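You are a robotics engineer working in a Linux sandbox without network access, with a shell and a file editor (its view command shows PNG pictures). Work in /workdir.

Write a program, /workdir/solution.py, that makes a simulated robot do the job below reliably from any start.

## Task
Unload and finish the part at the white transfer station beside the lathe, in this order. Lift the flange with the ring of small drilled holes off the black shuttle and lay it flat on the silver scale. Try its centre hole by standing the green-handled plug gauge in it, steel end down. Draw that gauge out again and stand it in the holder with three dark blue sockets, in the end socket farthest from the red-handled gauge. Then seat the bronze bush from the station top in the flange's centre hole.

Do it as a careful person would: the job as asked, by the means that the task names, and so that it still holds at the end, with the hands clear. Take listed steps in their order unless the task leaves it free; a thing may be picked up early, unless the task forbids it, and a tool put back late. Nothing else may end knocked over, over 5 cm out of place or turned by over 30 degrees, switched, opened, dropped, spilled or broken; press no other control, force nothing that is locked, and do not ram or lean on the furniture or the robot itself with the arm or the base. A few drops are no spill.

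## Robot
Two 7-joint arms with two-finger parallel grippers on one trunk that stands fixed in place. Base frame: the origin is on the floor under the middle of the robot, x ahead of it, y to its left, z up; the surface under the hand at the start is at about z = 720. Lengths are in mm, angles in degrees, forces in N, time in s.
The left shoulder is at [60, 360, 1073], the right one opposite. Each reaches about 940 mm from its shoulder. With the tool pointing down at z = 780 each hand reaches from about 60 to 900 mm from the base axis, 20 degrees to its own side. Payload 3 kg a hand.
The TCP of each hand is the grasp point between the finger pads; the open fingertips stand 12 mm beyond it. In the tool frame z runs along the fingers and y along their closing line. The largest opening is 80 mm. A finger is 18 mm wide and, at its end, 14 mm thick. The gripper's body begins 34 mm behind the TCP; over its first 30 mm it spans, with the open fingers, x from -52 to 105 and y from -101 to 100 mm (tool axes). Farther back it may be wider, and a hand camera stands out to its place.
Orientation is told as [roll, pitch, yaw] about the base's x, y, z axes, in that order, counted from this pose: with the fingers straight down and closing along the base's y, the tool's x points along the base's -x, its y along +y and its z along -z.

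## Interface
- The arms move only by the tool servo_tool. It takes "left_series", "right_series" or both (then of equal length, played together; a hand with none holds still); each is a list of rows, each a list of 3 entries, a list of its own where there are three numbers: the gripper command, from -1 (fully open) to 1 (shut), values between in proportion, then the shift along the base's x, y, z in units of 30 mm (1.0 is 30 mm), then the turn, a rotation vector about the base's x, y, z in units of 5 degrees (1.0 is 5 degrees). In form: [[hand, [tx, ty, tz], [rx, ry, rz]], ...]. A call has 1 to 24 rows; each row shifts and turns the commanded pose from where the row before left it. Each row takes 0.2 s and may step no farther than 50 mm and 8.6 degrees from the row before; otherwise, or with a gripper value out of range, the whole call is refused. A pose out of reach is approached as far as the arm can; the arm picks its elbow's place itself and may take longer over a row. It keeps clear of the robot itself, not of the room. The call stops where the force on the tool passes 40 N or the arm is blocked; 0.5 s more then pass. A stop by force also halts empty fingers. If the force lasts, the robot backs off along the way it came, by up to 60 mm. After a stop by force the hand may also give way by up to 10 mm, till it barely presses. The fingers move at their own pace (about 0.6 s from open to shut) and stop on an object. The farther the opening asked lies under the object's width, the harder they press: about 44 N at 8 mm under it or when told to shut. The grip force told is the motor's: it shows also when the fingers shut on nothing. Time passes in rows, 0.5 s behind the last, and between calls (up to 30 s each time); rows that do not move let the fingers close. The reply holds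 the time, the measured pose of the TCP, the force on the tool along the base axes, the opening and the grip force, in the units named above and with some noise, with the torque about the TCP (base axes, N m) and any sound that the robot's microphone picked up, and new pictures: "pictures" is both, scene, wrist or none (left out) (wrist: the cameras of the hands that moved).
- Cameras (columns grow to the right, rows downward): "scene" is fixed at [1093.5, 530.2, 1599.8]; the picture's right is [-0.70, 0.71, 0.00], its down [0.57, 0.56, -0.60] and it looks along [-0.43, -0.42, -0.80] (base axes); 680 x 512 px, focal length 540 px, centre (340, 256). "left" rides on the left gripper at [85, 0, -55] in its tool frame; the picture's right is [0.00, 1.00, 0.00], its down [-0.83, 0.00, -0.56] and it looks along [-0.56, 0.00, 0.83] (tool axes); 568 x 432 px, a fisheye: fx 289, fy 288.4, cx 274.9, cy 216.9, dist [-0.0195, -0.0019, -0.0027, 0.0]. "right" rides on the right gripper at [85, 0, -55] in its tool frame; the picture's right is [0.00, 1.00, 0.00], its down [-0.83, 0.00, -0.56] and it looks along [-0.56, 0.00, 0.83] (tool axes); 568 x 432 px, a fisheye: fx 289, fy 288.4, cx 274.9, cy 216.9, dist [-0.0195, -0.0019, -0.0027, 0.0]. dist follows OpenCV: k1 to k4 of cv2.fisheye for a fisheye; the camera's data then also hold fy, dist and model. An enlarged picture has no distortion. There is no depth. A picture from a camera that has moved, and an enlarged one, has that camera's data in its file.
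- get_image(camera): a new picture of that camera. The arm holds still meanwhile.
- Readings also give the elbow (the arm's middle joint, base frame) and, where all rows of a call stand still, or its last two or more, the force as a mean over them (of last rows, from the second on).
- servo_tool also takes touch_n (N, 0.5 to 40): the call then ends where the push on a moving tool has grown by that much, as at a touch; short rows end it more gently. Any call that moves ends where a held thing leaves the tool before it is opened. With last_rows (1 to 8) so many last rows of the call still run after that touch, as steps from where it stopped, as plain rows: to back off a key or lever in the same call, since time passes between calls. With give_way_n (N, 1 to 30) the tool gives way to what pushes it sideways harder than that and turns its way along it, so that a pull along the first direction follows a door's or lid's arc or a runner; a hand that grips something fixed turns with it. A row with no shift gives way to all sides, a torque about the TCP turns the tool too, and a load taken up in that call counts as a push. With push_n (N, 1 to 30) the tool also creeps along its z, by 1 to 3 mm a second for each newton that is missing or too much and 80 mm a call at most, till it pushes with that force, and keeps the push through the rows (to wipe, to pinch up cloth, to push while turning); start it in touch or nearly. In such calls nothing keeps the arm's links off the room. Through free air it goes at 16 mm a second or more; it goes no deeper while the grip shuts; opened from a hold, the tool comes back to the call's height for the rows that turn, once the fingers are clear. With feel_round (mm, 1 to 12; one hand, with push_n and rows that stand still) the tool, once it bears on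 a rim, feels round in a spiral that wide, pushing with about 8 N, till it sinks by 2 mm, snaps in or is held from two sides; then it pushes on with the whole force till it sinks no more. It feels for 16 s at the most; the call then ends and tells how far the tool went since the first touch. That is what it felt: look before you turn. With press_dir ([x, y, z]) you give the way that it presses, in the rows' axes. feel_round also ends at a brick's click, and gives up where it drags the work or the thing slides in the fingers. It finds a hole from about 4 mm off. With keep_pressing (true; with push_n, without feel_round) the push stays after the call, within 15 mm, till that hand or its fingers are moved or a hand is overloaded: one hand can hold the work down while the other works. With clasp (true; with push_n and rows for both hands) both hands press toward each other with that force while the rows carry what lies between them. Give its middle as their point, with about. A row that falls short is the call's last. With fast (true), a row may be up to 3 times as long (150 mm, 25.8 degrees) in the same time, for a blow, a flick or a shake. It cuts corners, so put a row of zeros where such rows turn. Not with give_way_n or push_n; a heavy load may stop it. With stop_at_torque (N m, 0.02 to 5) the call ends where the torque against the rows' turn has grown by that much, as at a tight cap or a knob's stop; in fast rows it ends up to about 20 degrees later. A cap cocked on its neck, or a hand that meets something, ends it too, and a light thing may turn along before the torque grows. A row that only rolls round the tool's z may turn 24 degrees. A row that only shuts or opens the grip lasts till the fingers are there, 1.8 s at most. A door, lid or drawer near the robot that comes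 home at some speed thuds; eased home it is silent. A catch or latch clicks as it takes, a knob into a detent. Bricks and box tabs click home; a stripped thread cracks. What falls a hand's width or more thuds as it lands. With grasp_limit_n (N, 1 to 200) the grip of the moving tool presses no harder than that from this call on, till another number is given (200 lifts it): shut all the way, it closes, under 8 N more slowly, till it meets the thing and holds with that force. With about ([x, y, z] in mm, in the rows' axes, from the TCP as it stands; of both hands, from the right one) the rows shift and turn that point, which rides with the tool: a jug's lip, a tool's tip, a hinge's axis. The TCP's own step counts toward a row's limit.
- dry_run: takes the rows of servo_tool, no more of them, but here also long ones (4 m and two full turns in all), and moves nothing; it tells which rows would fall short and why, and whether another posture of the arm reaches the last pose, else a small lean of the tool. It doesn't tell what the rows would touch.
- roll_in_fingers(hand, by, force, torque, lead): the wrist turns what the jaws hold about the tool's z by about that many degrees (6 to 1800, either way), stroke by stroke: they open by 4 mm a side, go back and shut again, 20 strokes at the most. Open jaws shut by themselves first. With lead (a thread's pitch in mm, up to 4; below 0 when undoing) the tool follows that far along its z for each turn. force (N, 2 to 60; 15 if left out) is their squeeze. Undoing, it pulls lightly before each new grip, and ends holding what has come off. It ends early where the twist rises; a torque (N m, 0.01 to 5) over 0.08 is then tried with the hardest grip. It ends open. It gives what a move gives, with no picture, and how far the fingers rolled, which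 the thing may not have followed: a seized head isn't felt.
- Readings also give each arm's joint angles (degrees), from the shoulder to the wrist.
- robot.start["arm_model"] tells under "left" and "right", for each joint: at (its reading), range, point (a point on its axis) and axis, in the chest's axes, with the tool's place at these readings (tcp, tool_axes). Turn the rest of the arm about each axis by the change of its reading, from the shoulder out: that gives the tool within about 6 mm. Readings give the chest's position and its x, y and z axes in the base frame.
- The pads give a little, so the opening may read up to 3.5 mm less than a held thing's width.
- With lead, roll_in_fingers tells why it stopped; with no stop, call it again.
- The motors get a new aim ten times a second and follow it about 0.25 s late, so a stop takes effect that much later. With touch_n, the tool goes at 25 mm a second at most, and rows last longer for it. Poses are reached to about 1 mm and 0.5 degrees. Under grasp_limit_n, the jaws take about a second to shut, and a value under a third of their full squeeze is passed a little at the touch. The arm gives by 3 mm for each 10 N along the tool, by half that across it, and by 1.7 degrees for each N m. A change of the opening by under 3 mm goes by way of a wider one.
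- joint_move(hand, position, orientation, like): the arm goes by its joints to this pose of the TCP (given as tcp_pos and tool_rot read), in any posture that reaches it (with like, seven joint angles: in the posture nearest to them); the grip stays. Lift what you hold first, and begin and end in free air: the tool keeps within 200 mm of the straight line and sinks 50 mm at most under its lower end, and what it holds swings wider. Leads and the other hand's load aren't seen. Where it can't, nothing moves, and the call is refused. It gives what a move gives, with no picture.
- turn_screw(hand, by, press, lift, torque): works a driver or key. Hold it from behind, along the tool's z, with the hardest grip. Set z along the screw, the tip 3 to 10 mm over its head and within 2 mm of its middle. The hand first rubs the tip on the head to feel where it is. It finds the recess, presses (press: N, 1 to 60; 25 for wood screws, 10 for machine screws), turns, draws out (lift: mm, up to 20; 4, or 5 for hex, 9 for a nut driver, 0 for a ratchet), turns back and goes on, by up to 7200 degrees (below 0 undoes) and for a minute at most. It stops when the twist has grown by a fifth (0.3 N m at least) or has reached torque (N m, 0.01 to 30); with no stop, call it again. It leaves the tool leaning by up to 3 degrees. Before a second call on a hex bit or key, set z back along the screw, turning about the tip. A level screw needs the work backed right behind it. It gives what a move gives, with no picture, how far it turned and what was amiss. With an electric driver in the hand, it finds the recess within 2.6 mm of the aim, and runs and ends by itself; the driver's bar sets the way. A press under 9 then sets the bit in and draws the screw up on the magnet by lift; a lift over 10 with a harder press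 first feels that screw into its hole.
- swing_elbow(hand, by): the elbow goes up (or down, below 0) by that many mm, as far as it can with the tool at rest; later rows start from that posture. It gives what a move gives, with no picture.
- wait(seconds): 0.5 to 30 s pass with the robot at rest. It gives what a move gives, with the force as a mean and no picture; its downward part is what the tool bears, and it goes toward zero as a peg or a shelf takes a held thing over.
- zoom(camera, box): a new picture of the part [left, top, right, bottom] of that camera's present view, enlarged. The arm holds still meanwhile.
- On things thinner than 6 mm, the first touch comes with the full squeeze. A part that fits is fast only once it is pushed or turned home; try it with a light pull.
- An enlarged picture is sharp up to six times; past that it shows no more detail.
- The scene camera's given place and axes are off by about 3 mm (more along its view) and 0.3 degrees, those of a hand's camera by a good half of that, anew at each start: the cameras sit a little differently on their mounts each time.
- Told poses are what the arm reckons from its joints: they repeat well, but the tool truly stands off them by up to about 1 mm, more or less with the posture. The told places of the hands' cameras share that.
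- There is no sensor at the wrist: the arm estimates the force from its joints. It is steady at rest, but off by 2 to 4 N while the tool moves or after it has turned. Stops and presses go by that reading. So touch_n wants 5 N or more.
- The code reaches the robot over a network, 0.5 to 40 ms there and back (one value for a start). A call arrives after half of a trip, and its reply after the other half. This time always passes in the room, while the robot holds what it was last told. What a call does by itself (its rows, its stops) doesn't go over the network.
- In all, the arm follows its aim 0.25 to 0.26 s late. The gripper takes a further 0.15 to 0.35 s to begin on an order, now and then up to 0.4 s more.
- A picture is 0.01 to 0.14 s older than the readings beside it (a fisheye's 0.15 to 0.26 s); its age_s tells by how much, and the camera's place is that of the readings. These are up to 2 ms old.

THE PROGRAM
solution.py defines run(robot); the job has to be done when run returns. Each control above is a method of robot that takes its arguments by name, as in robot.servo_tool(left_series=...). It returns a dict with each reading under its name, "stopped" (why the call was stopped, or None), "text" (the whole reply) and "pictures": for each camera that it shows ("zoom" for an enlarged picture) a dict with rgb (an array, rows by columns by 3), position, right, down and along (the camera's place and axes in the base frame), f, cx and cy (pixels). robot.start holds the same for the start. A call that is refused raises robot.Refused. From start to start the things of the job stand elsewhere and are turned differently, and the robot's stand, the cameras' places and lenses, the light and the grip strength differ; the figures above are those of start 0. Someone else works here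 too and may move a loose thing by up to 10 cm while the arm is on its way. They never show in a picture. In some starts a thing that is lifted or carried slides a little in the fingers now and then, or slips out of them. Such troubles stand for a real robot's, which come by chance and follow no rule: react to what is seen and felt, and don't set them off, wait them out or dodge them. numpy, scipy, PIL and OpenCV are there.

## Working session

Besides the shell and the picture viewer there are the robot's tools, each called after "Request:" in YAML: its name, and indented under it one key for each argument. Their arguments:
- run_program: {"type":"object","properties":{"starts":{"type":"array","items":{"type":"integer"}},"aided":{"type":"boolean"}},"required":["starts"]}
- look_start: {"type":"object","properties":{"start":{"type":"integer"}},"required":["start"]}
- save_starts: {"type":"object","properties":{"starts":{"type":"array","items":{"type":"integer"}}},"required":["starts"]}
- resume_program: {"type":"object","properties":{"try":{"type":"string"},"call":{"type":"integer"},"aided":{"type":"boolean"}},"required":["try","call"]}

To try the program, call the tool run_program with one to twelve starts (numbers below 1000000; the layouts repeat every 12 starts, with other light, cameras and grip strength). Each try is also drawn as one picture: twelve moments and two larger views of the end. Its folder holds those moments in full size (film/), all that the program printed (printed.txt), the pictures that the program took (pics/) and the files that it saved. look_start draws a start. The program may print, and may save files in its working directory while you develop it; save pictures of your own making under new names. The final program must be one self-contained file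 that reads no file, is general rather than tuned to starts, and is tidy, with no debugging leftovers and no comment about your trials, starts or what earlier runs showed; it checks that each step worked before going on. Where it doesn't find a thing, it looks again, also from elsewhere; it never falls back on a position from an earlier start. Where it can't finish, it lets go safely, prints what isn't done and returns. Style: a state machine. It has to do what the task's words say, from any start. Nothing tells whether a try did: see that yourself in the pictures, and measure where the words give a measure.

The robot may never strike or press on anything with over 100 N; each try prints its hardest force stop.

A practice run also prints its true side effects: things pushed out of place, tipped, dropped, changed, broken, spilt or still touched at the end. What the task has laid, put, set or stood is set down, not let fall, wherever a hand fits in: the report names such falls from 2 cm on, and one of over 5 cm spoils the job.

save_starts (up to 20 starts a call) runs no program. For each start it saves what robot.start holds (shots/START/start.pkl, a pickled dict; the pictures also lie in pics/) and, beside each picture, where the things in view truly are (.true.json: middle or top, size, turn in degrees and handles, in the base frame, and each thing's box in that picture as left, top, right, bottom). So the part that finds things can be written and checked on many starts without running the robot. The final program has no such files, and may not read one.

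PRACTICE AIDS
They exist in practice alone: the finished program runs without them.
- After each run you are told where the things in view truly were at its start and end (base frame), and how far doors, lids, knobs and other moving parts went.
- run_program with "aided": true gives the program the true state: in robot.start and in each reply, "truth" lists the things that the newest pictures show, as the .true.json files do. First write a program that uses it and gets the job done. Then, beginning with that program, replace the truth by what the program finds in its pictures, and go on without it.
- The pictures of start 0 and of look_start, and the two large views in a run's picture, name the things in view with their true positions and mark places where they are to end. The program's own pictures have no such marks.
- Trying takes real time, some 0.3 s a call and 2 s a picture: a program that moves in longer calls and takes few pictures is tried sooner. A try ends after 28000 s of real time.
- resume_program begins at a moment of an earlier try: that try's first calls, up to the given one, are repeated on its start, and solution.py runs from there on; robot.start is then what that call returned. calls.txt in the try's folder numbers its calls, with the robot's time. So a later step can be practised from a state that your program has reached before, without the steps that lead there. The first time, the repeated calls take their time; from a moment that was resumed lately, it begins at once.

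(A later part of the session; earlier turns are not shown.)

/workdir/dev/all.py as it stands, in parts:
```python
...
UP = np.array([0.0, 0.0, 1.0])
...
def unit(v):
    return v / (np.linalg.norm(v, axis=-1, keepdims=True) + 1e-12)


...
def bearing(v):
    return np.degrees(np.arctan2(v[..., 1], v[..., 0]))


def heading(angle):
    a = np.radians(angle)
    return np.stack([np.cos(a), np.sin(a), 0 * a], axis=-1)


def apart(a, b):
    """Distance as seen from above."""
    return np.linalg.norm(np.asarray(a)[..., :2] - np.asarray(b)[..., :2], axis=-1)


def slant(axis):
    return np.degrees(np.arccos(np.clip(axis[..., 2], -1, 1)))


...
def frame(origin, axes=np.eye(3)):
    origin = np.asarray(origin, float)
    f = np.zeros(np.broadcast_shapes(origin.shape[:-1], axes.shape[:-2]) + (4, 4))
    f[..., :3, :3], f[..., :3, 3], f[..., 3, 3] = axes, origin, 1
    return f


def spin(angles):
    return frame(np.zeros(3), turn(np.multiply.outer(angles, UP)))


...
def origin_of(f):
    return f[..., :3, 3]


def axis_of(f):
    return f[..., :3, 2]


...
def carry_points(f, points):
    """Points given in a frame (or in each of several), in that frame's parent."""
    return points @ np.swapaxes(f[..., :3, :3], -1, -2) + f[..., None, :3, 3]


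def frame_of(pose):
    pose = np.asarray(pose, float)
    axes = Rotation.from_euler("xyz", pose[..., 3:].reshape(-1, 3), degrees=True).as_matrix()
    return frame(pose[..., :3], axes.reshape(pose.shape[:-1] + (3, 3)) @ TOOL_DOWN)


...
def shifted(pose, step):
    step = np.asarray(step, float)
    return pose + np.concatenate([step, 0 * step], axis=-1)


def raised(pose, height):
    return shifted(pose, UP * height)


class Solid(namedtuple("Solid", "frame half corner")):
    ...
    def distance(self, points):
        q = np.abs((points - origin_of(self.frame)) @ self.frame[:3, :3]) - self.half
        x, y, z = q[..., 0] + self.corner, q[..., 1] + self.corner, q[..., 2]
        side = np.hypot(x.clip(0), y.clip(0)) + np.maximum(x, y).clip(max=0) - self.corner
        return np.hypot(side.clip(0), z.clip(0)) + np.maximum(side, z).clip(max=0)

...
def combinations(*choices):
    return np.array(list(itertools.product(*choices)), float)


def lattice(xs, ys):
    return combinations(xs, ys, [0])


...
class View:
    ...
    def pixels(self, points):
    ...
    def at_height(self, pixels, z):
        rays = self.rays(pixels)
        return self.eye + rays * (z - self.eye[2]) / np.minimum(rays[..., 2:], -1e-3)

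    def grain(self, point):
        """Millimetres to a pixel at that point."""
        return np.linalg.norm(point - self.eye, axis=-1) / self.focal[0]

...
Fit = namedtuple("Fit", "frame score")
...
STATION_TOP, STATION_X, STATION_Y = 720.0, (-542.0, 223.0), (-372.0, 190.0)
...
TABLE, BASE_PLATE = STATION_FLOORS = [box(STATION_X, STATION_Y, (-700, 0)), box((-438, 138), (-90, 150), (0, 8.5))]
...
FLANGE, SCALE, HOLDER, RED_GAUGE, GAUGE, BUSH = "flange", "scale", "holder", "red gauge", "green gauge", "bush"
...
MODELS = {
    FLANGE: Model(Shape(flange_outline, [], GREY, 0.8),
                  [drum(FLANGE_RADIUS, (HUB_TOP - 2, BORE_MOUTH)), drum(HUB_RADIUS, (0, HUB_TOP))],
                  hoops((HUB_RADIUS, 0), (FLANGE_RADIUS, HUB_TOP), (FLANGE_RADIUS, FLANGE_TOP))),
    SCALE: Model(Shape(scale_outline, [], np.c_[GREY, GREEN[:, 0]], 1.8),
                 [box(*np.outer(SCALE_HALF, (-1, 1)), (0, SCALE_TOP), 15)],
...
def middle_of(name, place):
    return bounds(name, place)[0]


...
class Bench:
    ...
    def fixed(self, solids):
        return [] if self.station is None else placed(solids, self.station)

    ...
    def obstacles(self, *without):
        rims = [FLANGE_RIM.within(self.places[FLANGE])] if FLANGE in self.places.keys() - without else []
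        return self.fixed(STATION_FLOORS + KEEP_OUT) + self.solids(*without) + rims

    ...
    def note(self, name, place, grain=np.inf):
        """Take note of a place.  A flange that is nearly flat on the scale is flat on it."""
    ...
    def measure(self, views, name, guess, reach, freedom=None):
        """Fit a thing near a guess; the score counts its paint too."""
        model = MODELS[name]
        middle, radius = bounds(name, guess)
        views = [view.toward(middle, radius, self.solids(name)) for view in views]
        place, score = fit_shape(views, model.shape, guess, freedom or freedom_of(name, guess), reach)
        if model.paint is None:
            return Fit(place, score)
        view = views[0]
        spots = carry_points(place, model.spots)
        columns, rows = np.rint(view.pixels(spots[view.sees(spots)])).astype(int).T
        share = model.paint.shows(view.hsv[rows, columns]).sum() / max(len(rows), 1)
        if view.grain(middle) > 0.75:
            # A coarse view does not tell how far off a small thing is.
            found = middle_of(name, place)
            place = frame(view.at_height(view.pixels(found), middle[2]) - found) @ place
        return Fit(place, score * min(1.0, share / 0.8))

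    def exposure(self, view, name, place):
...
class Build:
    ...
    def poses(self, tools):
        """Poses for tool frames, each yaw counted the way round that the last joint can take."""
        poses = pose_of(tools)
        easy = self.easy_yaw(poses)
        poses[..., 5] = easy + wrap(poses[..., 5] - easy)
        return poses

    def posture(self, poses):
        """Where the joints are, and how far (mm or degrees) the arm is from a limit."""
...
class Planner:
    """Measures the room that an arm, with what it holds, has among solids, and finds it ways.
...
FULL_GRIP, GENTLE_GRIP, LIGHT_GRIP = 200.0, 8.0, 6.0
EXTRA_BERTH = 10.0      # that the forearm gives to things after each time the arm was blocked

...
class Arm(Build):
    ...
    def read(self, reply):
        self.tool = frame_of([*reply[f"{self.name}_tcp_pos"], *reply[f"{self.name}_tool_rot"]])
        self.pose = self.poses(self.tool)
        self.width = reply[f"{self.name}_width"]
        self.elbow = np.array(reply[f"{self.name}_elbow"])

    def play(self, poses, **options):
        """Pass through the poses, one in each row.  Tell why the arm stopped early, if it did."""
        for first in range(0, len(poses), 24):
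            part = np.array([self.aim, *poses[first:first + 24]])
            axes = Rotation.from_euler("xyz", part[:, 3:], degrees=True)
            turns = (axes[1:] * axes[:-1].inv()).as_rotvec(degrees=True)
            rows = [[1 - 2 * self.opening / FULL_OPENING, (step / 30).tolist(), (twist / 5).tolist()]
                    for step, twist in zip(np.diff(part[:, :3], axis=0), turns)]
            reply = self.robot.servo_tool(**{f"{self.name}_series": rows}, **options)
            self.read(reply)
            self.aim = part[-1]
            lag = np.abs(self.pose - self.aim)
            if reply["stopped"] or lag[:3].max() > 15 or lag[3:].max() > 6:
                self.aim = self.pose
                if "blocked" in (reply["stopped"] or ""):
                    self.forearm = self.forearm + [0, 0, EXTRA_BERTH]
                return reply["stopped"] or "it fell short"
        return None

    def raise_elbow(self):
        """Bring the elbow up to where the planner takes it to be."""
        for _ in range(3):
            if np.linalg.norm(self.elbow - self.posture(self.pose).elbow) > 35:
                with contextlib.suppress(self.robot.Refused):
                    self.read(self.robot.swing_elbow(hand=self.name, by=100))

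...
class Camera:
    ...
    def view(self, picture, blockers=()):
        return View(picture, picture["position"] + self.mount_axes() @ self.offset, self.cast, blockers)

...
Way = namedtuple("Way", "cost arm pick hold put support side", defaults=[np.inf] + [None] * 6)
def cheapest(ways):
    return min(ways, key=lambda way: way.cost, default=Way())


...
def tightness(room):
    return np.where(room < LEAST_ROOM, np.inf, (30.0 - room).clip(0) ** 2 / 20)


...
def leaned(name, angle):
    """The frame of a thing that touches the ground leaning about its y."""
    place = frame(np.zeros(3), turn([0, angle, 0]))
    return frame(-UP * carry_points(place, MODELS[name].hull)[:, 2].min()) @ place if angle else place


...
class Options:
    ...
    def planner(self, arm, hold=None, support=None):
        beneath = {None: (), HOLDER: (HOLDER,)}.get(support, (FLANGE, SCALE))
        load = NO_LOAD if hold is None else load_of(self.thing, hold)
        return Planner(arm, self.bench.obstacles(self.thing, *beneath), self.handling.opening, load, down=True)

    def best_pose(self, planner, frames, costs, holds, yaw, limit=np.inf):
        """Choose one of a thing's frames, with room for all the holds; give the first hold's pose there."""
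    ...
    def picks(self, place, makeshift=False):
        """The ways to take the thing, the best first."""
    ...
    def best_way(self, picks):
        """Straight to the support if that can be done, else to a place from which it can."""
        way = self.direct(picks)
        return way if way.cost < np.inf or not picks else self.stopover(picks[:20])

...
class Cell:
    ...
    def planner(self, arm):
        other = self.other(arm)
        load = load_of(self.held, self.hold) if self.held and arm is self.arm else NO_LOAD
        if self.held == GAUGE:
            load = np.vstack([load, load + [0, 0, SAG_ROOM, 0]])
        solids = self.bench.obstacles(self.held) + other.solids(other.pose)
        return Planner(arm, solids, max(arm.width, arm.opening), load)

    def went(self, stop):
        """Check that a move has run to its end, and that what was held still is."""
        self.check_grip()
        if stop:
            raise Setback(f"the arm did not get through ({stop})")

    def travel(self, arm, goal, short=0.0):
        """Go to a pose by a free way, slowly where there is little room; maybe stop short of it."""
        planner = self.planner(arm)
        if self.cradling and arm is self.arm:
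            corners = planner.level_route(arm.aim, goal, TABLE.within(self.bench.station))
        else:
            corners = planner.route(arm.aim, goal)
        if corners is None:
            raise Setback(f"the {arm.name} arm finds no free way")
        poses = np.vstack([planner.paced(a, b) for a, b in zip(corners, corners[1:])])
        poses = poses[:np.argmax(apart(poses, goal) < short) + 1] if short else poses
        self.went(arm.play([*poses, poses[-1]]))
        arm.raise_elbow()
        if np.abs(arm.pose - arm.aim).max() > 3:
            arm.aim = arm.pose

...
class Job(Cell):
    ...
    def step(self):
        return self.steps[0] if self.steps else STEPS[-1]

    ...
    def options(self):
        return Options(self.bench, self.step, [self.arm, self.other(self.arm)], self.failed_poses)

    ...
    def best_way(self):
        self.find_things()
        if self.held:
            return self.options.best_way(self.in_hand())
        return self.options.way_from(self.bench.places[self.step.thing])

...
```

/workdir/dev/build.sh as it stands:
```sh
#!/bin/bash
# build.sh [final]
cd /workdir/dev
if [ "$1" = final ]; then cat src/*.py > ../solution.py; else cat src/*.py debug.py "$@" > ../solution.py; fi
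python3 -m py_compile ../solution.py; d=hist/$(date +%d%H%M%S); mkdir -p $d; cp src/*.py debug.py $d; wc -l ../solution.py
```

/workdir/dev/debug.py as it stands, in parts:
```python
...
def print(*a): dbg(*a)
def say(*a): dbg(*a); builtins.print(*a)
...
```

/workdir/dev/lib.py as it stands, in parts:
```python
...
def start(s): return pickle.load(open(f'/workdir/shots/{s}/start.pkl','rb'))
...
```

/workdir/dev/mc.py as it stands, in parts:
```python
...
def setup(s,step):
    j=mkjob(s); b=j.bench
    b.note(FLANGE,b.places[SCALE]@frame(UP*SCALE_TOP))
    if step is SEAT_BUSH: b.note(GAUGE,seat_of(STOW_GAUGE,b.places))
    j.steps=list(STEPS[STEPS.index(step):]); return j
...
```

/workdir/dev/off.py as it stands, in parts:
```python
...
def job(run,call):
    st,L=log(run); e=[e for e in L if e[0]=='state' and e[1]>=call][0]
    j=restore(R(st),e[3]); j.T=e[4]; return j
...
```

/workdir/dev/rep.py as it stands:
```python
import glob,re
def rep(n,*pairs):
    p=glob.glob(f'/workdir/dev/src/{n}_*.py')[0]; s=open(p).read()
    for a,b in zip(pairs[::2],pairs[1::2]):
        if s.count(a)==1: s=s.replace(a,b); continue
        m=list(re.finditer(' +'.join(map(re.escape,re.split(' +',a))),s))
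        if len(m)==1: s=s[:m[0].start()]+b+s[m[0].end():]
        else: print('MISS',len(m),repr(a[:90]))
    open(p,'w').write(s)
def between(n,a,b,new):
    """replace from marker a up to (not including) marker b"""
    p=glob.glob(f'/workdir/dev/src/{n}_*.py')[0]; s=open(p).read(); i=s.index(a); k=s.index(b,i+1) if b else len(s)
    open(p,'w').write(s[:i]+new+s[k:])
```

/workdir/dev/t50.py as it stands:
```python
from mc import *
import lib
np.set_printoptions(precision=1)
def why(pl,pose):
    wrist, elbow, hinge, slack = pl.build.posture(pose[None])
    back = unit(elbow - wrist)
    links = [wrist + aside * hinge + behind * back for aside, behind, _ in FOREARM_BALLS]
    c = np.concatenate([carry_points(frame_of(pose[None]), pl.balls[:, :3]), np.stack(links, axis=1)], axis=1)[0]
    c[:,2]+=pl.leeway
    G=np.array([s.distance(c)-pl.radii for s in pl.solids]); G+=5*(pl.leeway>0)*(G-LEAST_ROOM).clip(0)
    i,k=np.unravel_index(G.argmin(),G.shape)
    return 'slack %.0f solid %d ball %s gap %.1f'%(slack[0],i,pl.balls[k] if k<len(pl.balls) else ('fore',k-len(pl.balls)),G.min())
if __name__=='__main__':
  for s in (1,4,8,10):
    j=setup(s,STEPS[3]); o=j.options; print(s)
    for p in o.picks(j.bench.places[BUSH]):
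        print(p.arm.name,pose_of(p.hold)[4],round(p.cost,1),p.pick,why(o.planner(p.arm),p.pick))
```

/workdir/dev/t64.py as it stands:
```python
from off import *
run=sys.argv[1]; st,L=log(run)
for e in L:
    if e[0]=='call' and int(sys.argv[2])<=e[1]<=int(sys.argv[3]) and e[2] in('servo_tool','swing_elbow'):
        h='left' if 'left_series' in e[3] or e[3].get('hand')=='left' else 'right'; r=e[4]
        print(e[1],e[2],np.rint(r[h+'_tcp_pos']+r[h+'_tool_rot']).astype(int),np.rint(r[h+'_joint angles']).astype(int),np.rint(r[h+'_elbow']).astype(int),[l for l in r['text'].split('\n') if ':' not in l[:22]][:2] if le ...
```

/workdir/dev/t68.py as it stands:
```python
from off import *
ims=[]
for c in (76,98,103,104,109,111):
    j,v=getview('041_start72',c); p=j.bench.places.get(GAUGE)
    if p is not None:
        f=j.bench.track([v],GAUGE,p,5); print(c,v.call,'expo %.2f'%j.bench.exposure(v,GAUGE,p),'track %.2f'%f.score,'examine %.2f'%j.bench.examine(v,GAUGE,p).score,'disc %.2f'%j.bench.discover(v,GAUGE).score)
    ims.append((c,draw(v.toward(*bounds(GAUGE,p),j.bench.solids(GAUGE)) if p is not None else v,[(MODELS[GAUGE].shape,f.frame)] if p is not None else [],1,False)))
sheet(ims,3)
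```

View /workdir/dev/a.png

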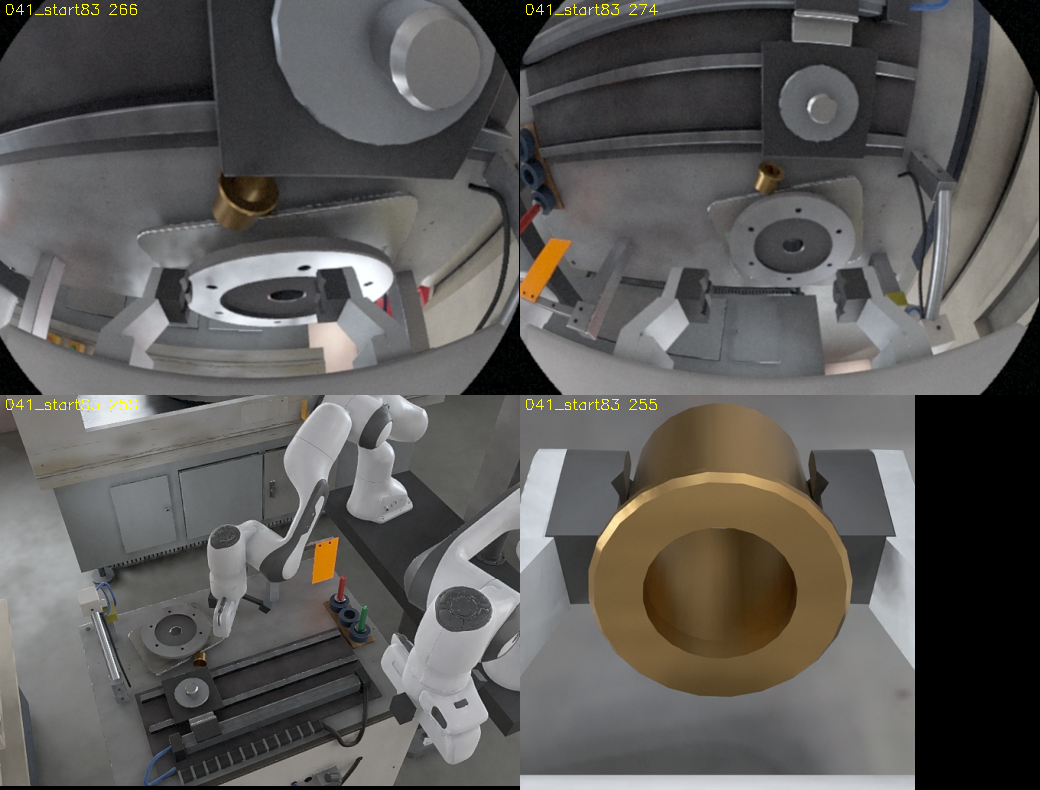

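```bash
cd /workdir/dev; cat > t69.py <<'E'
from off import *
from t50 import why
j=job('041_start83',268); o=j.options; P=j.bench.places[BUSH]; ax=axis_of(P); print(origin_of(P),bearing(ax),len(j.bench.obstacles(BUSH)))
for arm in j.arms:
  pl=o.planner(arm)
  for rise in (7,10):
    for pitch in (0,15,-15):
        for flip in (0,180):
            p=arm.poses(frame_of(np.r_[origin_of(P)+26*ax+UP*rise,0,pitch,bearing(ax)+flip]))
            print(arm.name,p.round(),why(pl,p))
E
python3 t69.py; cat mc.py | head -50
```

```text
[780.5  17.2 735. ] 68.90986763695919 31
left [790.  41. 745.   0.   0.  69.] slack 1 solid 30 ball [  0. -42. -15.  12.] gap -10.6
left [ 790.   41.  745.    0.    0. -111.] slack 1 solid 30 ball [  0.  42. -15.  12.] gap -10.6
left [790.  41. 745.   0.  15.  69.] slack 0 solid 30 ball [  0. -42. -15.  12.] gap -6.9
left [ 790.   41.  745.    0.   15. -111.] slack -4 solid 30 ball [  0.  42. -15.  12.] gap -14.3
left [790.  41. 745.   0. -15.  69.] slack -4 solid 30 ball [ 90.  -4. -59.  24.] gap -15.1
left [ 790.   41.  745.    0.  -15. -111.] slack 0 solid 8 ball [ 90.   4. -59.  24.] gap -27.1
left [790.  41. 748.   0.   0.  69.] slack 1 solid 30 ball [  0. -42. -15.  12.] gap -10.6
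left [ 790.   41.  748.    0.    0. -111.] slack 1 solid 30 ball [  0.  42. -15.  12.] gap -10.6
left [790.  41. 748.   0.  15.  69.] slack 1 solid 30 ball [  0. -42. -15.  12.] gap -6.9
left [ 790.   41.  748.    0.   15. -111.] slack -4 solid 30 ball [  0.  42. -15.  12.] gap -13.8
left [790.  41. 748.   0. -15.  69.] slack -4 solid 30 ball [  0. -42. -15.  12.] gap -13.8
left [ 790.   41.  748.    0.  -15. -111.] slack 1 solid 8 ball [ 90.   4. -59.  24.] gap -24.1
right [790.  41. 745.   0.   0.  69.] slack -35 solid 30 ball [  0. -42. -15.  12.] gap -10.6
right [790.  41. 745.   0.   0. 249.] slack -35 solid 30 ball [  0.  42. -15.  12.] gap -10.6
right [790.  41. 745.   0.  15.  69.] slack -77 solid 30 ball [  0. -42. -15.  12.] gap -6.9
right [790.  41. 745.   0.  15. 249.] slack -49 solid 30 ball [  0.  42. -15.  12.] gap -14.3
right [790.  41. 745.   0. -15.  69.] slack -2 solid 30 ball [ 90.  -4. -59.  24.] gap -15.1
right [790.  41. 745.   0. -15. 249.] slack -77 solid 8 ball [ 90.   4. -59.  24.] gap -27.1
right [790.  41. 748.   0.   0.  69.] slack -35 solid 30 ball [  0. -42. -15.  12.] gap -10.6
right [790.  41. 748.   0.   0. 249.] slack -35 solid 30 ball [  0.  42. -15.  12.] gap -10.6
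right [790.  41. 748.   0.  15.  69.] slack -76 solid 30 ball [  0. -42. -15.  12.] gap -6.9
right [790.  41. 748.   0.  15. 249.] slack -49 solid 30 ball [  0.  42. -15.  12.] gap -13.8
right [790.  41. 748.   0. -15.  69.] slack -1 solid 30 ball [  0. -42. -15.  12.] gap -13.8
right [790.  41. 748.   0. -15. 249.] slack -76 solid 8 ball [ 90.   4. -59.  24.] gap -24.1
"""Monte Carlo of fallen things: rest poses"""
from sim import *
import sim
sim.VERB=False
def setup(s,step):
    j=mkjob(s); b=j.bench
    b.note(FLANGE,b.places[SCALE]@frame(UP*SCALE_TOP))
    if step is SEAT_BUSH: b.note(GAUGE,seat_of(STOW_GAUGE,b.places))
    j.steps=list(STEPS[STEPS.index(step):]); return j
def fall(j,rng):
    b=j.bench; th=j.step.thing; hull=MODELS[th].hull
    solids=b.fixed(STATION_FLOORS)+b.solids(th)+placed([drum(90,(24,32))],b.places[FLANGE])
    gap=lambda P:np.min([s.distance(carry_points(P,hull)).min(axis=-1) for s in solids],axis=0)
    a=origin_of(b.places[th]) if j.step is not STOW_GAUGE else origin_of(b.places[FLANGE]); c=origin_of(seat_of(j.step,b.places))
    com=30 if th==GAUGE else 15; t0=94 if th==GAUGE else 83
    while 1:
        p=a+rng.uniform()*(c-a)+rng.normal(0,20 if th==GAUGE else 35,3); yaw=rng.uniform(0,360)
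        zs=np.arange(734.,800,1.5); best=None
        for tilt in ([94,88,82,76,70,62,54,100,108] if th==GAUGE else [83]):
            P=frame(np.outer(zs,UP))@tipped(np.r_[p[:2],0],com,yaw,tilt); g=gap(P)>-1.2
            if not g[-1]: continue
            k=len(zs)-np.argmin(g[::-1]) if not g.all() else 0
            if best is None or k<best[0]: best=k,P[k],tilt
        if best is None or best[0]>8: continue
        P=best[1]
        if best[2]==t0:
            d=heading(yaw+rng.choice([-90,90])); 
            for _ in range(int(rng.exponential(15 if th==GAUGE else 40)/2)):
                Q=frame(2*d)@P
                if gap(Q)<-1.3: break
                P=Q
        x,y,_=(carry_points(P,UP[None]*com)[0]-origin_of(b.station))@b.station[:3,:3]
        if STATION_X[0]<x<STATION_X[1] and STATION_Y[0]<y<STATION_Y[1]: return P
if __name__=='__main__':
    rng=np.random.default_rng(0); D=[]
    for s in range(12):
        for k,n in ((1,6),(2,4),(3,8)):
            j=setup(s,STEPS[k])
            D+=[(s,k,fall(j,rng)) for _ in range(n)]
    pickle.dump(D,open('falls.pkl','wb'))
```

```bash
cd /workdir/dev; for r in ../runs/04[01]_*; do echo -n "$(basename $r) slips:$(grep -c 'not in the fingers' $r/dbg.txt) "; grep "hold #.* bush \|bush is not in" $r/dbg.txt | sed 's/.*hold #[0-9]* \[\([^]]*\)\].*/\1/' | awk '{if($1=="Setback")printf "DROP "; else printf "%.0f/%.0f ",$3,$5}'; echo; done
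```

```text
040_start61 slips:0 16/-9 17/-9 17/-9 28/-9 28/-9 
040_start65 slips:1 16/-16 16/-16 16/-18 28/-18 28/-18 
040_start66 slips:0 
040_start67 slips:0 30/20 30/20 30/20 17/20 17/20 17/20 28/20 28/20 
040_start68 slips:0 17/28 17/28 19/1 19/0 28/0 28/0 
040_start69 slips:0 16/-12 16/-12 16/-12 28/-12 28/-12 
040_start70 slips:0 17/28 17/28 17/28 28/28 35/27 35/27 
040_start71 slips:0 16/-16 16/-16 16/-16 17/28 17/28 17/28 28/28 28/28 
041_start66 slips:0 17/-8 17/-8 17/-8 17/20 17/20 17/20 28/20 28/20 
041_start72 slips:3 
041_start73 slips:0 17/20 17/20 17/20 29/20 29/20 
041_start74 slips:6 16/-20 16/-20 16/-20 28/-19 28/-19 
041_start75 slips:1 17/28 17/28 17/28 17/20 17/20 17/20 28/20 28/20 
041_start76 slips:0 17/20 17/20 17/20 28/20 28/20 
041_start77 slips:1 20/-0 20/-0 20/-0 27/-0 27/-0 
041_start79 slips:2 17/20 17/20 17/20 28/20 35/20 35/20 
041_start80 slips:0 30/-35 
041_start81 slips:0 17/-12 17/-12 17/-12 27/-12 27/-12 
041_start82 slips:0 17/28 17/28 17/28 28/28 28/28 
041_start83 slips:2 16/-16 16/-20 16/-20 16/20 DROP 
```

```bash
cd /workdir/dev; cat mkres.py; python3 mkres.py 041_start80 150; cat > x1.py <<'E'

def EXPERIMENT(j):
    a=j.arm; r=j.robot
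    def show(t): say(t,a.pose,np.rint(r.last['right_joint angles']),a.elbow,a.width,r.last['stopped'])
    for k in range(3):
        rep=r.servo_tool(right_series=[[1,[0,0,0.5],[0,0,0]]]*5); a.read(rep); a.aim=a.pose; show('up')
    try:
        rep=r.joint_move(hand='right',position=[549,-300,1083],orientation=[0,0,0],like=r.start['right_joint angles']); a.read(rep); show('jm'); say(rep['text'][:600]); say(r.clock)
    except r.Refused as e: say('refused',e)
E
bash build.sh resume.py x1.py
```

```text
"""mkres.py run call [state] -> resume.py"""
import pickle,sys,zlib,base64
st,L=pickle.load(open(f'/workdir/runs/{sys.argv[1]}/log.pkl','rb'))
e=[e for e in L if e[0]=='state' and e[1]==int(sys.argv[2])][0]
open('/workdir/dev/resume.py','w').write('RESUME=%r\n'%base64.b64encode(zlib.compress(pickle.dumps((st,e[1],(sys.argv[3:] or [e[2]])[0],e[3],e[4])))))
print(e[1:3])
(150, 'recover')
2213 ../solution.py
```

Request:
resume_program:
  try: "041_start80"
  call: 150
  aided: true

```text
start 80: the program ran to its end; ended at 264 s after 4 calls; force stops 0; side effects: bush is still touched; picture: runs/042_start80/film.png
truly, at the start (base frame, mm): drilled flange middle [840.0, 149.0, 798.0], turned -90.0 degrees; parts scale middle [756.0, -110.0, 729.0], turned 156.0 degrees; green plug gauge middle [357.0, 176.0, 777.0], turned 44.0 degrees; drilled flange bore top [840.0, 145.0, 783.0], turned -34.0 degrees; left gauge socket top [360.0, 106.0, 728.0], turned -90.0 degrees; bronze bush middle [390.0, -195.0, 734.0], turned 70.0 degrees; socket middle [340.0, 329.0, 734.0], turned -90.0 degrees; parts scale tare button middle [741.0, -9.0, 739.0], slid to -0.0 (shut 0.0, open 2.0); red plug gauge middle [360.0, -12.0, 785.0], turned -90.0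 degrees; shuttle middle [840.0, 150.0, 757.0], slid to 0.0 (shut 0.0, open 340.0)
truly, at the end (base frame, mm): drilled flange middle [753.0, -113.0, 754.0], turned -121.0 degrees; parts scale middle [756.0, -110.0, 729.0], turned 156.0 degrees; green plug gauge middle [360.0, 107.0, 785.0], turned 62.0 degrees; drilled flange bore top [753.0, -113.0, 738.0], turned -66.0 degrees; left gauge socket top [360.0, 106.0, 728.0], turned -90.0 degrees; bronze bush middle [461.0, -157.0, 881.0], turned 71.0 degrees; red plug gauge middle [360.0, -12.0, 785.0], turned -90.0 degrees; gauge holder middle [360.0, 48.0, 736.0], turned -90.0 degrees; parts scale tare button middle [741.0, -9.0, 739.0], slid to -0.0 (shut 0.0, open 2.0)
truly, parts that move: parts scale tare button slides from 0 (shut) to 2 (open) mm: -0 at the start, -0 to -0 on the way, -0 at the end; shuttle slides from 0 (shut) to 340 (open) mm: 0 at the start, 0 to 0 on the way, 0 at the end
up [ 462.7 -160.1  868.5   -2.1  -33.9   88.5] [ 129.  -60.  -99.  128.  124.  -33. -207.] [ 300.  -526.1 1219.1] 35.6 None
up [ 460.7 -159.1  882.9   -2.6  -34.2   88.8] [ 128.  -58.  -98.  128.  128.  -33. -210.] [ 294.1 -524.  1231. ] 35.6 None
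up [ 460.  -157.6  896.    -3.   -34.3   88.4] [ 127.  -57.  -96.  129.  129.  -33. -208.] [ 288.2 -525.2 1238.1] 35.6 None
refused it found no way there; nothing moved
cpu 1 {} []
```

```bash
cd /workdir/dev; cat > x1.py <<'E'

def EXPERIMENT(j):
    a=j.arm; r=j.robot
    def show(t): say(t,np.rint(a.pose),np.rint(r.last['right_joint angles']),np.rint(a.elbow),a.width,r.last['stopped'],r.clock)
    for k in range(2):
        rep=r.servo_tool(right_series=[[1,[0,0,0.2],[0,0,0]]]*24); a.read(rep); a.aim=a.pose; show('up')
    for k in range(2):
        try: a.read(r.swing_elbow(hand='right',by=100)); show('swing')
        except r.Refused as e: say(e)
    for goal in (raised(a.pose,120),raised(a.pose*[1,1,1,0,0,1],120),raised(a.pose*[1,1,1,0,0,0],120),[549,-300,1083,0,0,0]):
      try:
        rep=r.joint_move(hand='right',position=list(map(float,goal[:3])),orientation=list(map(float,goal[3:])),like=r.start['right_joint angles']); a.read(rep); show('jm'); break
      except r.Refused as e: say('refused',e)
E
bash build.sh resume.py x1.py
```

```text
2217 ../solution.py
```

Request:
resume_program:
  try: "041_start80"
  call: 150

```text
start 80: the program ran to its end; ended at 265 s after 8 calls; force stops 0; side effects: bush is still touched; picture: runs/043_start80/film.png
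truly, at the start (base frame, mm): drilled flange middle [840.0, 149.0, 798.0], turned -90.0 degrees; parts scale middle [756.0, -110.0, 729.0], turned 156.0 degrees; green plug gauge middle [357.0, 176.0, 777.0], turned 44.0 degrees; drilled flange bore top [840.0, 145.0, 783.0], turned -34.0 degrees; left gauge socket top [360.0, 106.0, 728.0], turned -90.0 degrees; bronze bush middle [390.0, -195.0, 734.0], turned 70.0 degrees; socket middle [340.0, 329.0, 734.0], turned -90.0 degrees; parts scale tare button middle [741.0, -9.0, 739.0], slid to -0.0 (shut 0.0, open 2.0); red plug gauge middle [360.0, -12.0, 785.0], turned -90.0 degrees; shuttle middle [840.0, 150.0, 757.0], slid to 0.0 (shut 0.0, open 340.0)
truly, at the end (base frame, mm): drilled flange middle [753.0, -113.0, 754.0], turned -121.0 degrees; parts scale middle [756.0, -110.0, 729.0], turned 156.0 degrees; green plug gauge middle [360.0, 107.0, 785.0], turned 62.0 degrees; drilled flange bore top [753.0, -113.0, 738.0], turned -66.0 degrees; left gauge socket top [360.0, 106.0, 728.0], turned -90.0 degrees; bronze bush middle [461.0, -159.0, 873.0], turned 71.0 degrees; red plug gauge middle [360.0, -12.0, 785.0], turned -90.0 degrees; gauge holder middle [360.0, 48.0, 736.0], turned -90.0 degrees; parts scale tare button middle [741.0, -9.0, 739.0], slid to -0.0 (shut 0.0, open 2.0)
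truly, parts that move: parts scale tare button slides from 0 (shut) to 2 (open) mm: -0 at the start, -0 to -0 on the way, -0 at the end; shuttle slides from 0 (shut) to 340 (open) mm: 0 at the start, 0 to 0 on the way, 0 at the end
up [ 462. -160.  871.   -2.  -34.   89.] [ 129.  -59.  -99.  128.  126.  -32. -209.] [ 298. -526. 1223.] 35.6 None 262.4
up [ 461. -159.  888.   -3.  -34.   88.] [ 128.  -57.  -97.  129.  128.  -33. -208.] [ 291. -525. 1235.] 35.6 None 263.7
swing [ 461. -159.  888.   -3.  -34.   88.] [ 128.  -57.  -97.  129.  128.  -33. -208.] [ 291. -525. 1235.] 35.6 None 264.5
swing [ 461. -159.  888.   -3.  -34.   88.] [ 128.  -57.  -97.  129.  128.  -33. -208.] [ 291. -525. 1235.] 35.6 None 265.4
refused it found no way there; nothing moved
refused it found no way there; nothing moved
refused it found no way there; nothing moved
refused it found no way there; nothing moved
cpu 0 {} []
```

```bash
cd /workdir/dev; cat > p1.py <<'E'
from rep import *
rep(80,'''        self.went(arm.play([*poses, poses[-1]]))
        arm.raise_elbow()
''','''        # An elbow that stands over the shoulder soon strays aside, and the arm would twist itself up.
        stride = 6 if apart(arm.posture(poses).elbow, arm.shoulder).min() < 120 else MOST_ROWS
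        for part in np.array_split([*poses, poses[-1]], len(poses) // stride + 1):
            self.went(arm.play(part))
            arm.raise_elbow()
''')
rep(60,'''range(0, len(poses), 24):
            part = np.array([self.aim, *poses[first:first + 24]])''','''range(0, len(poses), MOST_ROWS):
            part = np.array([self.aim, *poses[first:first + MOST_ROWS]])''',
'''EXTRA_BERTH = 10.0 ''','''MOST_ROWS = 24
EXTRA_BERTH = 10.0 ''')
rep(40,'''        if view.grain(middle) > 0.75:
            # A coarse view does not tell how far off a small thing is.
            found = middle_of(name, place)
            place = frame(view.at_height(view.pixels(found), middle[2]) - found) @ place
        return Fit(place, score * min(1.0, share / 0.8))
''','''        if view.grain(middle) < 0.75:
            # Glare may wash the paint out; in a fine view the outline counts without it.
            return Fit(place, score * np.clip(share / 0.8, 0.56, 1.0))
        # A coarse view does not tell how far off a small thing is.
        found = middle_of(name, place)
        place = frame(view.at_height(view.pixels(found), middle[2]) - found) @ place
        return Fit(place, score * min(share / 0.8, 1.0))
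''')
E
python3 p1.py; python3 t68.py; python3 mkres.py 041_start80 131; bash build.sh resume.py
```

```text
76 76 expo 0.79 track 0.71 examine 0.89 disc 0.00
103 103 expo 1.00 track 0.46 examine 0.46 disc 0.00
104 104 expo 1.00 track 0.53 examine 0.53 disc 0.00
109 109 expo 1.00 track 0.70 examine 0.77 disc 0.00
111 111 expo 1.00 track 0.46 examine 0.46 disc 0.00
(131, 'approach')
2210 ../solution.py
```

Request:
resume_program:
  try: "041_start80"
  call: 131
  aided: true

```text
start 80: the program ran to its end; ended at 402 s after 117 calls; force stops 0; side effects: none; picture: runs/044_start80/film.png
truly, at the start (base frame, mm): drilled flange middle [840.0, 149.0, 798.0], turned -90.0 degrees; parts scale middle [756.0, -110.0, 729.0], turned 156.0 degrees; green plug gauge middle [357.0, 176.0, 777.0], turned 44.0 degrees; drilled flange bore top [840.0, 145.0, 783.0], turned -34.0 degrees; left gauge socket top [360.0, 106.0, 728.0], turned -90.0 degrees; bronze bush middle [390.0, -195.0, 734.0], turned 70.0 degrees; socket middle [340.0, 329.0, 734.0], turned -90.0 degrees; parts scale tare button middle [741.0, -9.0, 739.0], slid to -0.0 (shut 0.0, open 2.0); red plug gauge middle [360.0, -12.0, 785.0], turned -90.0 degrees; shuttle middle [840.0, 150.0, 757.0], slid to 0.0 (shut 0.0, open 340.0)
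truly, at the end (base frame, mm): drilled flange middle [749.0, -115.0, 754.0], turned -120.0 degrees; parts scale middle [756.0, -110.0, 729.0], turned 156.0 degrees; green plug gauge middle [360.0, 107.0, 785.0], turned 62.0 degrees; drilled flange bore top [749.0, -115.0, 738.0], turned -65.0 degrees; left gauge socket top [360.0, 106.0, 728.0], turned -90.0 degrees; bronze bush middle [749.0, -115.0, 753.0], turned 10.0 degrees
truly, parts that move: parts scale tare button slides from 0 (shut) to 2 (open) mm: -0 at the start, -0 to -0 on the way, -0 at the end; shuttle slides from 0 (shut) to 340 (open) mm: 0 at the start, 0 to 0 on the way, 0 at the end; shuttle valve turns from -40 (shut) to 40 (open) degrees: -40 at the start, -40 to -40 on the way, -40 at the end
cpu 18 {} ['The job is done.']
```

```bash
cd /workdir/dev; python3 t64.py 044_start80 131 185 | awk 'NR%2==1' | sed 's/servo_tool/s/; s/swing_elbow/E/; s/  */ /g'
```

```text
132 s [ 462 -173 987 1 -7 -15] [ 37 -14 -12 149 -10 38 48] [ 73 -371 1399] 
134 E [ 470 -206 996 3 -14 14] [ 40 -19 -21 155 -10 30 13] [ 55 -402 1397] 
136 E [ 470 -206 996 3 -14 14] [ 40 -19 -21 155 -10 30 13] [ 55 -402 1397] 
138 E [ 477 -235 1003 4 -19 39] [ 39 -22 -26 156 4 28 -28] [ 45 -419 1394] 
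140 E [ 477 -235 1004 4 -19 39] [ 39 -22 -26 156 4 28 -28] [ 45 -420 1394] 
142 E [ 481 -249 1001 4 -23 60] [ 40 -21 -31 154 17 33 -64] [ 52 -423 1393] 
144 s [ 479 -206 949 2 -25 72] [ 26 -9 -9 152 42 31 -91] [ 94 -358 1398] 
146 s [ 464 -153 872 0 -28 82] [ 31 5 -5 148 68 25 -118] [ 157 -309 1380] 
148 s [ 436 -136 804 0 -33 74] [ 32 16 -1 146 105 23 -144] [ 201 -274 1355] 
152 s [ 454 -133 787 0 -35 80] [ 30 20 -2 142 101 28 -148] [ 223 -268 1341] 
154 s [ 453 -134 774 0 -35 80] [ 30 23 -2 141 102 29 -151] [ 233 -265 1333] 
156 s [ 453 -133 749 0 -35 80] [ 30 27 -2 139 106 30 -155] [ 251 -255 1316] 
159 s [ 453 -134 804 0 -35 80] [ 30 17 -2 144 98 28 -145] [ 211 -277 1350] 
162 s [ 588 -146 843 -3 -30 177] [ 24 37 -7 98 18 74 -169] [ 297 -266 1276] 
167 s [ 580 -61 883 -2 -27 -168] [ 31 37 -5 92 11 78 -170] [ 281 -234 1278] 
170 s [ 575 -11 806 0 -24 -160] [ 35 47 -3 86 8 72 -172] [ 297 -198 1230] 
173 s [ 574 -12 756 0 -20 -160] [ 35 49 -2 90 8 61 -172] [ 302 -194 1217] 
175 s [ 574 -12 745 0 -20 -160] [ 35 51 -2 89 8 60 -172] [ 305 -193 1210] 
177 s [ 574 -12 790 0 -20 -160] [ 36 46 -4 91 8 63 -172] [ 292 -198 1236] 
181 s [575 -12 975 0 19 115] [ 57 22 -21 105 -13 59 -70] [ 187 -216 1337] 
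183 E [575 -12 781 0 20 110] [ 42 41 -5 104 -23 44 -54] [ 264 -184 1258] 
```

```bash
cd /workdir/dev; cat > p1.py <<'E'
from rep import *
between(70,'''    def open_spots(self, near):''','''        costs = 0.01 * apart(points, near)''','''    def openness(self, points):
        """How far points on the station top are from its edge and from the things round them."""
        x, y, _ = carry_points(np.linalg.inv(self.bench.station), points).T
        solids = self.bench.solids(self.thing) + self.bench.fixed([BASE_PLATE])
        return np.min([x - STATION_X[0], STATION_X[1] - x, y - STATION_Y[0], STATION_Y[1] - y,
                       *(solid.distance(points + UP * height) for solid in solids for height in (5, 45))], axis=0)

    def open_spots(self, near):
        """Places on the open part of the station top, each turned every way, and their costs."""
        points = carry_points(self.bench.station, lattice(range(-440, 101, 30), range(-335, -109, 25)))
        room = self.openness(points)
''')
between(70,'''    def way_from(self, place):''',None,'''    def shoves(self, place, shift):
        """The ways to push the thing by that much with shut fingers, from the pick pose to the put pose."""
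        hull = carry_points(place, MODELS[self.thing].hull)
        path = hull + np.linspace(2 * UP, 2 * UP + shift, 8)[:, None]
        gaps = np.min([solid.distance(path).min(axis=1) for solid in self.bench.obstacles(self.thing)], axis=0)
        if gaps.min() < min(gaps[0], 0) - 3:
            return
        middle, ahead = hull.mean(axis=0), unit(shift)
        behind = middle + ahead * (((hull - middle) @ ahead).min() - 19)
        rises, asides, *angles = combinations((2, 9), (0, -8, 8), (0, -15, 15), (0, -22, 22, 44), range(0, 360, 20)).T
        points = behind + np.outer(rises, UP) + np.outer(asides, np.cross(UP, ahead))
        tools = frame_of(np.column_stack([points, *angles]))
        costs = rises + np.abs(asides) + 0.2 * slant(-axis_of(tools))
        for arm in self.arms:
            starting = Planner(arm, self.bench.obstacles(), 0.0, down=True)
            pushing = Planner(arm, self.bench.obstacles(self.thing), 0.0, down=True)
            room = np.min([pushing.room(shifted(arm.poses(tools), share * shift)) for share in (0.5, 1.1)], axis=0)
            pose, cost = self.best_pose(starting, tools, costs + tightness(room), [np.eye(4)], arm.aim[5])
            if cost < np.inf:
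                yield Way(cost, arm, pose, put=shifted(pose, 1.1 * shift))

    def shove(self, place):
        """A way to push the thing as far into the open as can be."""
        shifts = np.vstack([span * heading(np.arange(0, 360, 20)) for span in (35, 70)])
        room = self.openness(np.r_[middle_of(self.thing, place)[:2], STATION_TOP] + shifts)
        ways = (cheapest(self.shoves(place, shifts[k])) for k in np.argsort(-room) if room[k] > 15)
        return next((way for way in ways if way.cost < np.inf), Way())

    def way_from(self, place):
        way = self.best_way(self.picks(place))
        if way.cost == np.inf:
            way = self.best_way(self.picks(place, makeshift=True))
        return way if way.cost < np.inf or self.thing == FLANGE else self.shove(place)

''')
E
python3 p1.py; grep -n "def shifted" -A8 src/10*; cat > mc4.py <<'E'
from mc import *
D=pickle.load(open('falls.pkl','rb')); J={}; t=time.time(); part=int(sys.argv[1]); out=[]
for i,(s,k,P) in [d for d in enumerate(D) if d[1][1]==3][part::2]:
    if len(sys.argv)>2 and str(i) not in sys.argv[2:]: continue
    if (s,k) not in J: J={(s,k):setup(s,STEPS[k])}
    j=J[s,k]; th=j.step.thing; j.bench.note(th,P); chain=[]; t=time.time()
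    for n in range(7):
        w=j.options.way_from(j.bench.places[th])
        if w.cost==np.inf: chain.append('X'); break
        if w.support: chain.append('ok'); break
        if w.hold is None:
            sh=(w.put-w.pick)[:3]/1.1; chain.append('P%.0f'%np.linalg.norm(sh)); j.bench.note(th,frame(sh)@j.bench.places[th]); continue
        rest=frame_of(w.put)@np.linalg.inv(w.hold); tilt=slant(axis_of(rest)); chain.append('%.0f'%tilt)
        if tilt<40: rest=frame(origin_of(rest))
        elif tilt<135: rest=frame([*origin_of(rest)[:2],720])@spin(bearing(axis_of(rest)))@leaned(th,94 if th==GAUGE else 83)
        j.bench.note(th,rest)
    if 'P' in ''.join(chain) or chain[-1]!='ok': print(i,s,np.rint(origin_of(np.linalg.inv(j.bench.station)@P)).astype(int),'>'.join(chain),'%.0f'%(time.time()-t),flush=True)
E
timeout 570 python3 mc4.py 0 > o0.txt 2>&1 & timeout 570 python3 mc4.py 1 > o1.txt 2>&1; wait; cat o0.txt o1.txt
```

```text
105:def shifted(pose, step):
106-    step = np.asarray(step, float)
107-    return pose + np.concatenate([step, 0 * step], axis=-1)
108-
109-
110-def raised(pose, height):
111-    return shifted(pose, UP * height)
112-
113-
10 0 [-368 -330   14] 85>85>85>85>85>85>85 4
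12 0 [-287 -319   14] P35>X 4
14 0 [-229 -249   14] P35>X 4
16 0 [-423 -293   14] 85>85>85>85>85>85>85 4
46 2 [-412  -80   14] X 4
50 2 [-138 -185   14] X 5
64 3 [-263 -331   14] X 1
68 3 [-266 -266   14] X 3
70 3 [-476 -255   14] X 5
82 4 [-279 -212   14] X 2
88 4 [-380  -77   14] X 2
106 5 [-409 -212   14] X 3
136 7 [-297 -118   14] 85>85>85>85>85>85>85 6
138 7 [-201 -181   14] 85>85>85>85>85>85>85 5
140 7 [-187 -201   14] 85>85>85>85>85>85>85 6
142 7 [-202 -177   14] 85>85>85>85>85>85>85 6
156 8 [-215 -266   14] X 4
158 8 [-343 -301   14] P35>P35>X 10
174 9 [-296 -250   23] X 2
176 9 [-309 -222   14] X 4
194 10 [-204 -285   14] X 5
208 11 [-386 -260   14] X 6
11 0 [-348 -287   14] X 4
13 0 [-209 -244   14] P35>X 4
15 0 [-366 -374   14] 85>85>85>85>85>85>85 5
17 0 [-528 -279   14] 85>85>85>85>85>85>85 6
31 1 [-143 -249   14] X 5
35 1 [-146 -250   14] X 4
65 3 [-273 -292   14] X 3
67 3 [-273 -298   14] X 3
69 3 [-227 -301   14] X 1
71 3 [-368 -276   14] P35>X 10
121 6 [-389 -205   14] X 8
123 6 [-174 -217   14] X 3
137 7 [-241 -130   14] 85>85>85>85>85>85>85 6
139 7 [-381  -93   14] 85>85>85>85>85>85>85 5
141 7 [-393  -89   20] 85>85>85>85>85>85>85 6
143 7 [-456   56   20] 85>85>85>85>85>85>85 6
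157 8 [-204 -290   14] X 4
159 8 [-363 -230   14] P35>X 10
161 8 [-283 -269   14] X 4
173 9 [-286 -199   14] P35>X 11
177 9 [-307 -221   14] X 6
211 11 [-162 -260   14] X 5
```

```bash
cd /workdir/dev; cat > t70.py <<'E'
from mc import *
from t50 import why
D=pickle.load(open('falls.pkl','rb'))
for i in (46,50,68,70,82,106,156,31,123):
    s,k,place=D[i]; j=setup(s,STEPS[k]); j.bench.note(BUSH,place); self=j.options
    shifts = np.vstack([span * heading(np.arange(0, 360, 20)) for span in (35, 70)])
    room = self.openness(np.r_[middle_of(self.thing, place)[:2], STATION_TOP] + shifts)
    hull = carry_points(place, MODELS[self.thing].hull); n=0; best=(-99,)
    for shift in shifts[room>15]:
        path = hull + np.linspace(2 * UP, 2 * UP + shift, 8)[:, None]
        gaps = np.min([solid.distance(path).min(axis=1) for solid in self.bench.obstacles(self.thing)], axis=0)
        if gaps.min() < min(gaps[0], 0) - 3: continue
        n+=1
        middle, ahead = hull.mean(axis=0), unit(shift)
        behind = middle + ahead * (((hull - middle) @ ahead).min() - 19)
        rises, asides, *angles = combinations((2, 9), (0, -8, 8), (0, -15, 15), (0, -22, 22, 44), range(0, 360, 20)).T
        points = behind + np.outer(rises, UP) + np.outer(asides, np.cross(UP, ahead))
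        tools = frame_of(np.column_stack([points, *angles]))
        for arm in self.arms:
            pl = Planner(arm, self.bench.obstacles(), 0.0, down=True); P=arm.poses(tools); r=pl.room(P)
            if r.max()>best[0]: best=(r.max(),why(pl,P[r.argmax()]))
    S=np.linalg.inv(j.bench.station)
    print(i,s,np.rint(carry_points(S,hull.mean(0)[None])[0,:2]),'flange',np.rint(origin_of(S@j.bench.places[FLANGE])[:2]),'open',(room>15).sum(),'free',n,best)
E
python3 t70.py
```

```text
46 2 [-398.  -90.] flange [ -43. -244.] open 11 free 11 (np.float64(0.7158134944130268), 'slack 43 solid 4 ball [-3.  7.  4.  8.] gap 0.7')
50 2 [-140. -203.] flange [ -43. -244.] open 18 free 18 (np.float64(6.824984915747109), 'slack 27 solid 31 ball [  0. -82. -54.  22.] gap 6.8')
68 3 [-280. -277.] flange [-103. -250.] open 23 free 18 (np.float64(10.522147972001925), 'slack 19 solid 13 ball [  0.  -61.5 -54.   22. ] gap 10.5')
70 3 [-482. -271.] flange [-103. -250.] open 20 free 20 (np.float64(22.517186474097556), 'slack 35 solid 15 ball [ 90.  -4. -59.  24.] gap 22.5')
82 4 [-294. -221.] flange [-162. -251.] open 15 free 14 (np.float64(-2.7522027728177108), 'slack 25 solid 21 ball [  0. -16. -15.  12.] gap -2.8')
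106 5 [-401. -227.] flange [   0. -247.] open 25 free 25 (np.float64(12.193914949535497), 'slack 39 solid 30 ball [ 6.5 11.   9.3  3. ] gap 12.2')
156 8 [-205. -281.] flange [ -84. -260.] open 20 free 18 (np.float64(5.371702625442433), 'slack 37 solid 30 ball [-6.5 11.   9.3  3. ] gap 5.4')
31 1 [-160. -243.] flange [ -57. -281.] open 19 free 19 (np.float64(13.815422584908546), 'slack 21 solid 31 ball [  0. -41. -54.  22.] gap 13.8')
123 6 [-180. -234.] flange [ -47. -205.] open 20 free 18 (np.float64(5.924825785050471), 'slack 23 solid 23 ball [ 6.5 11.   9.3  3. ] gap 5.9')
```

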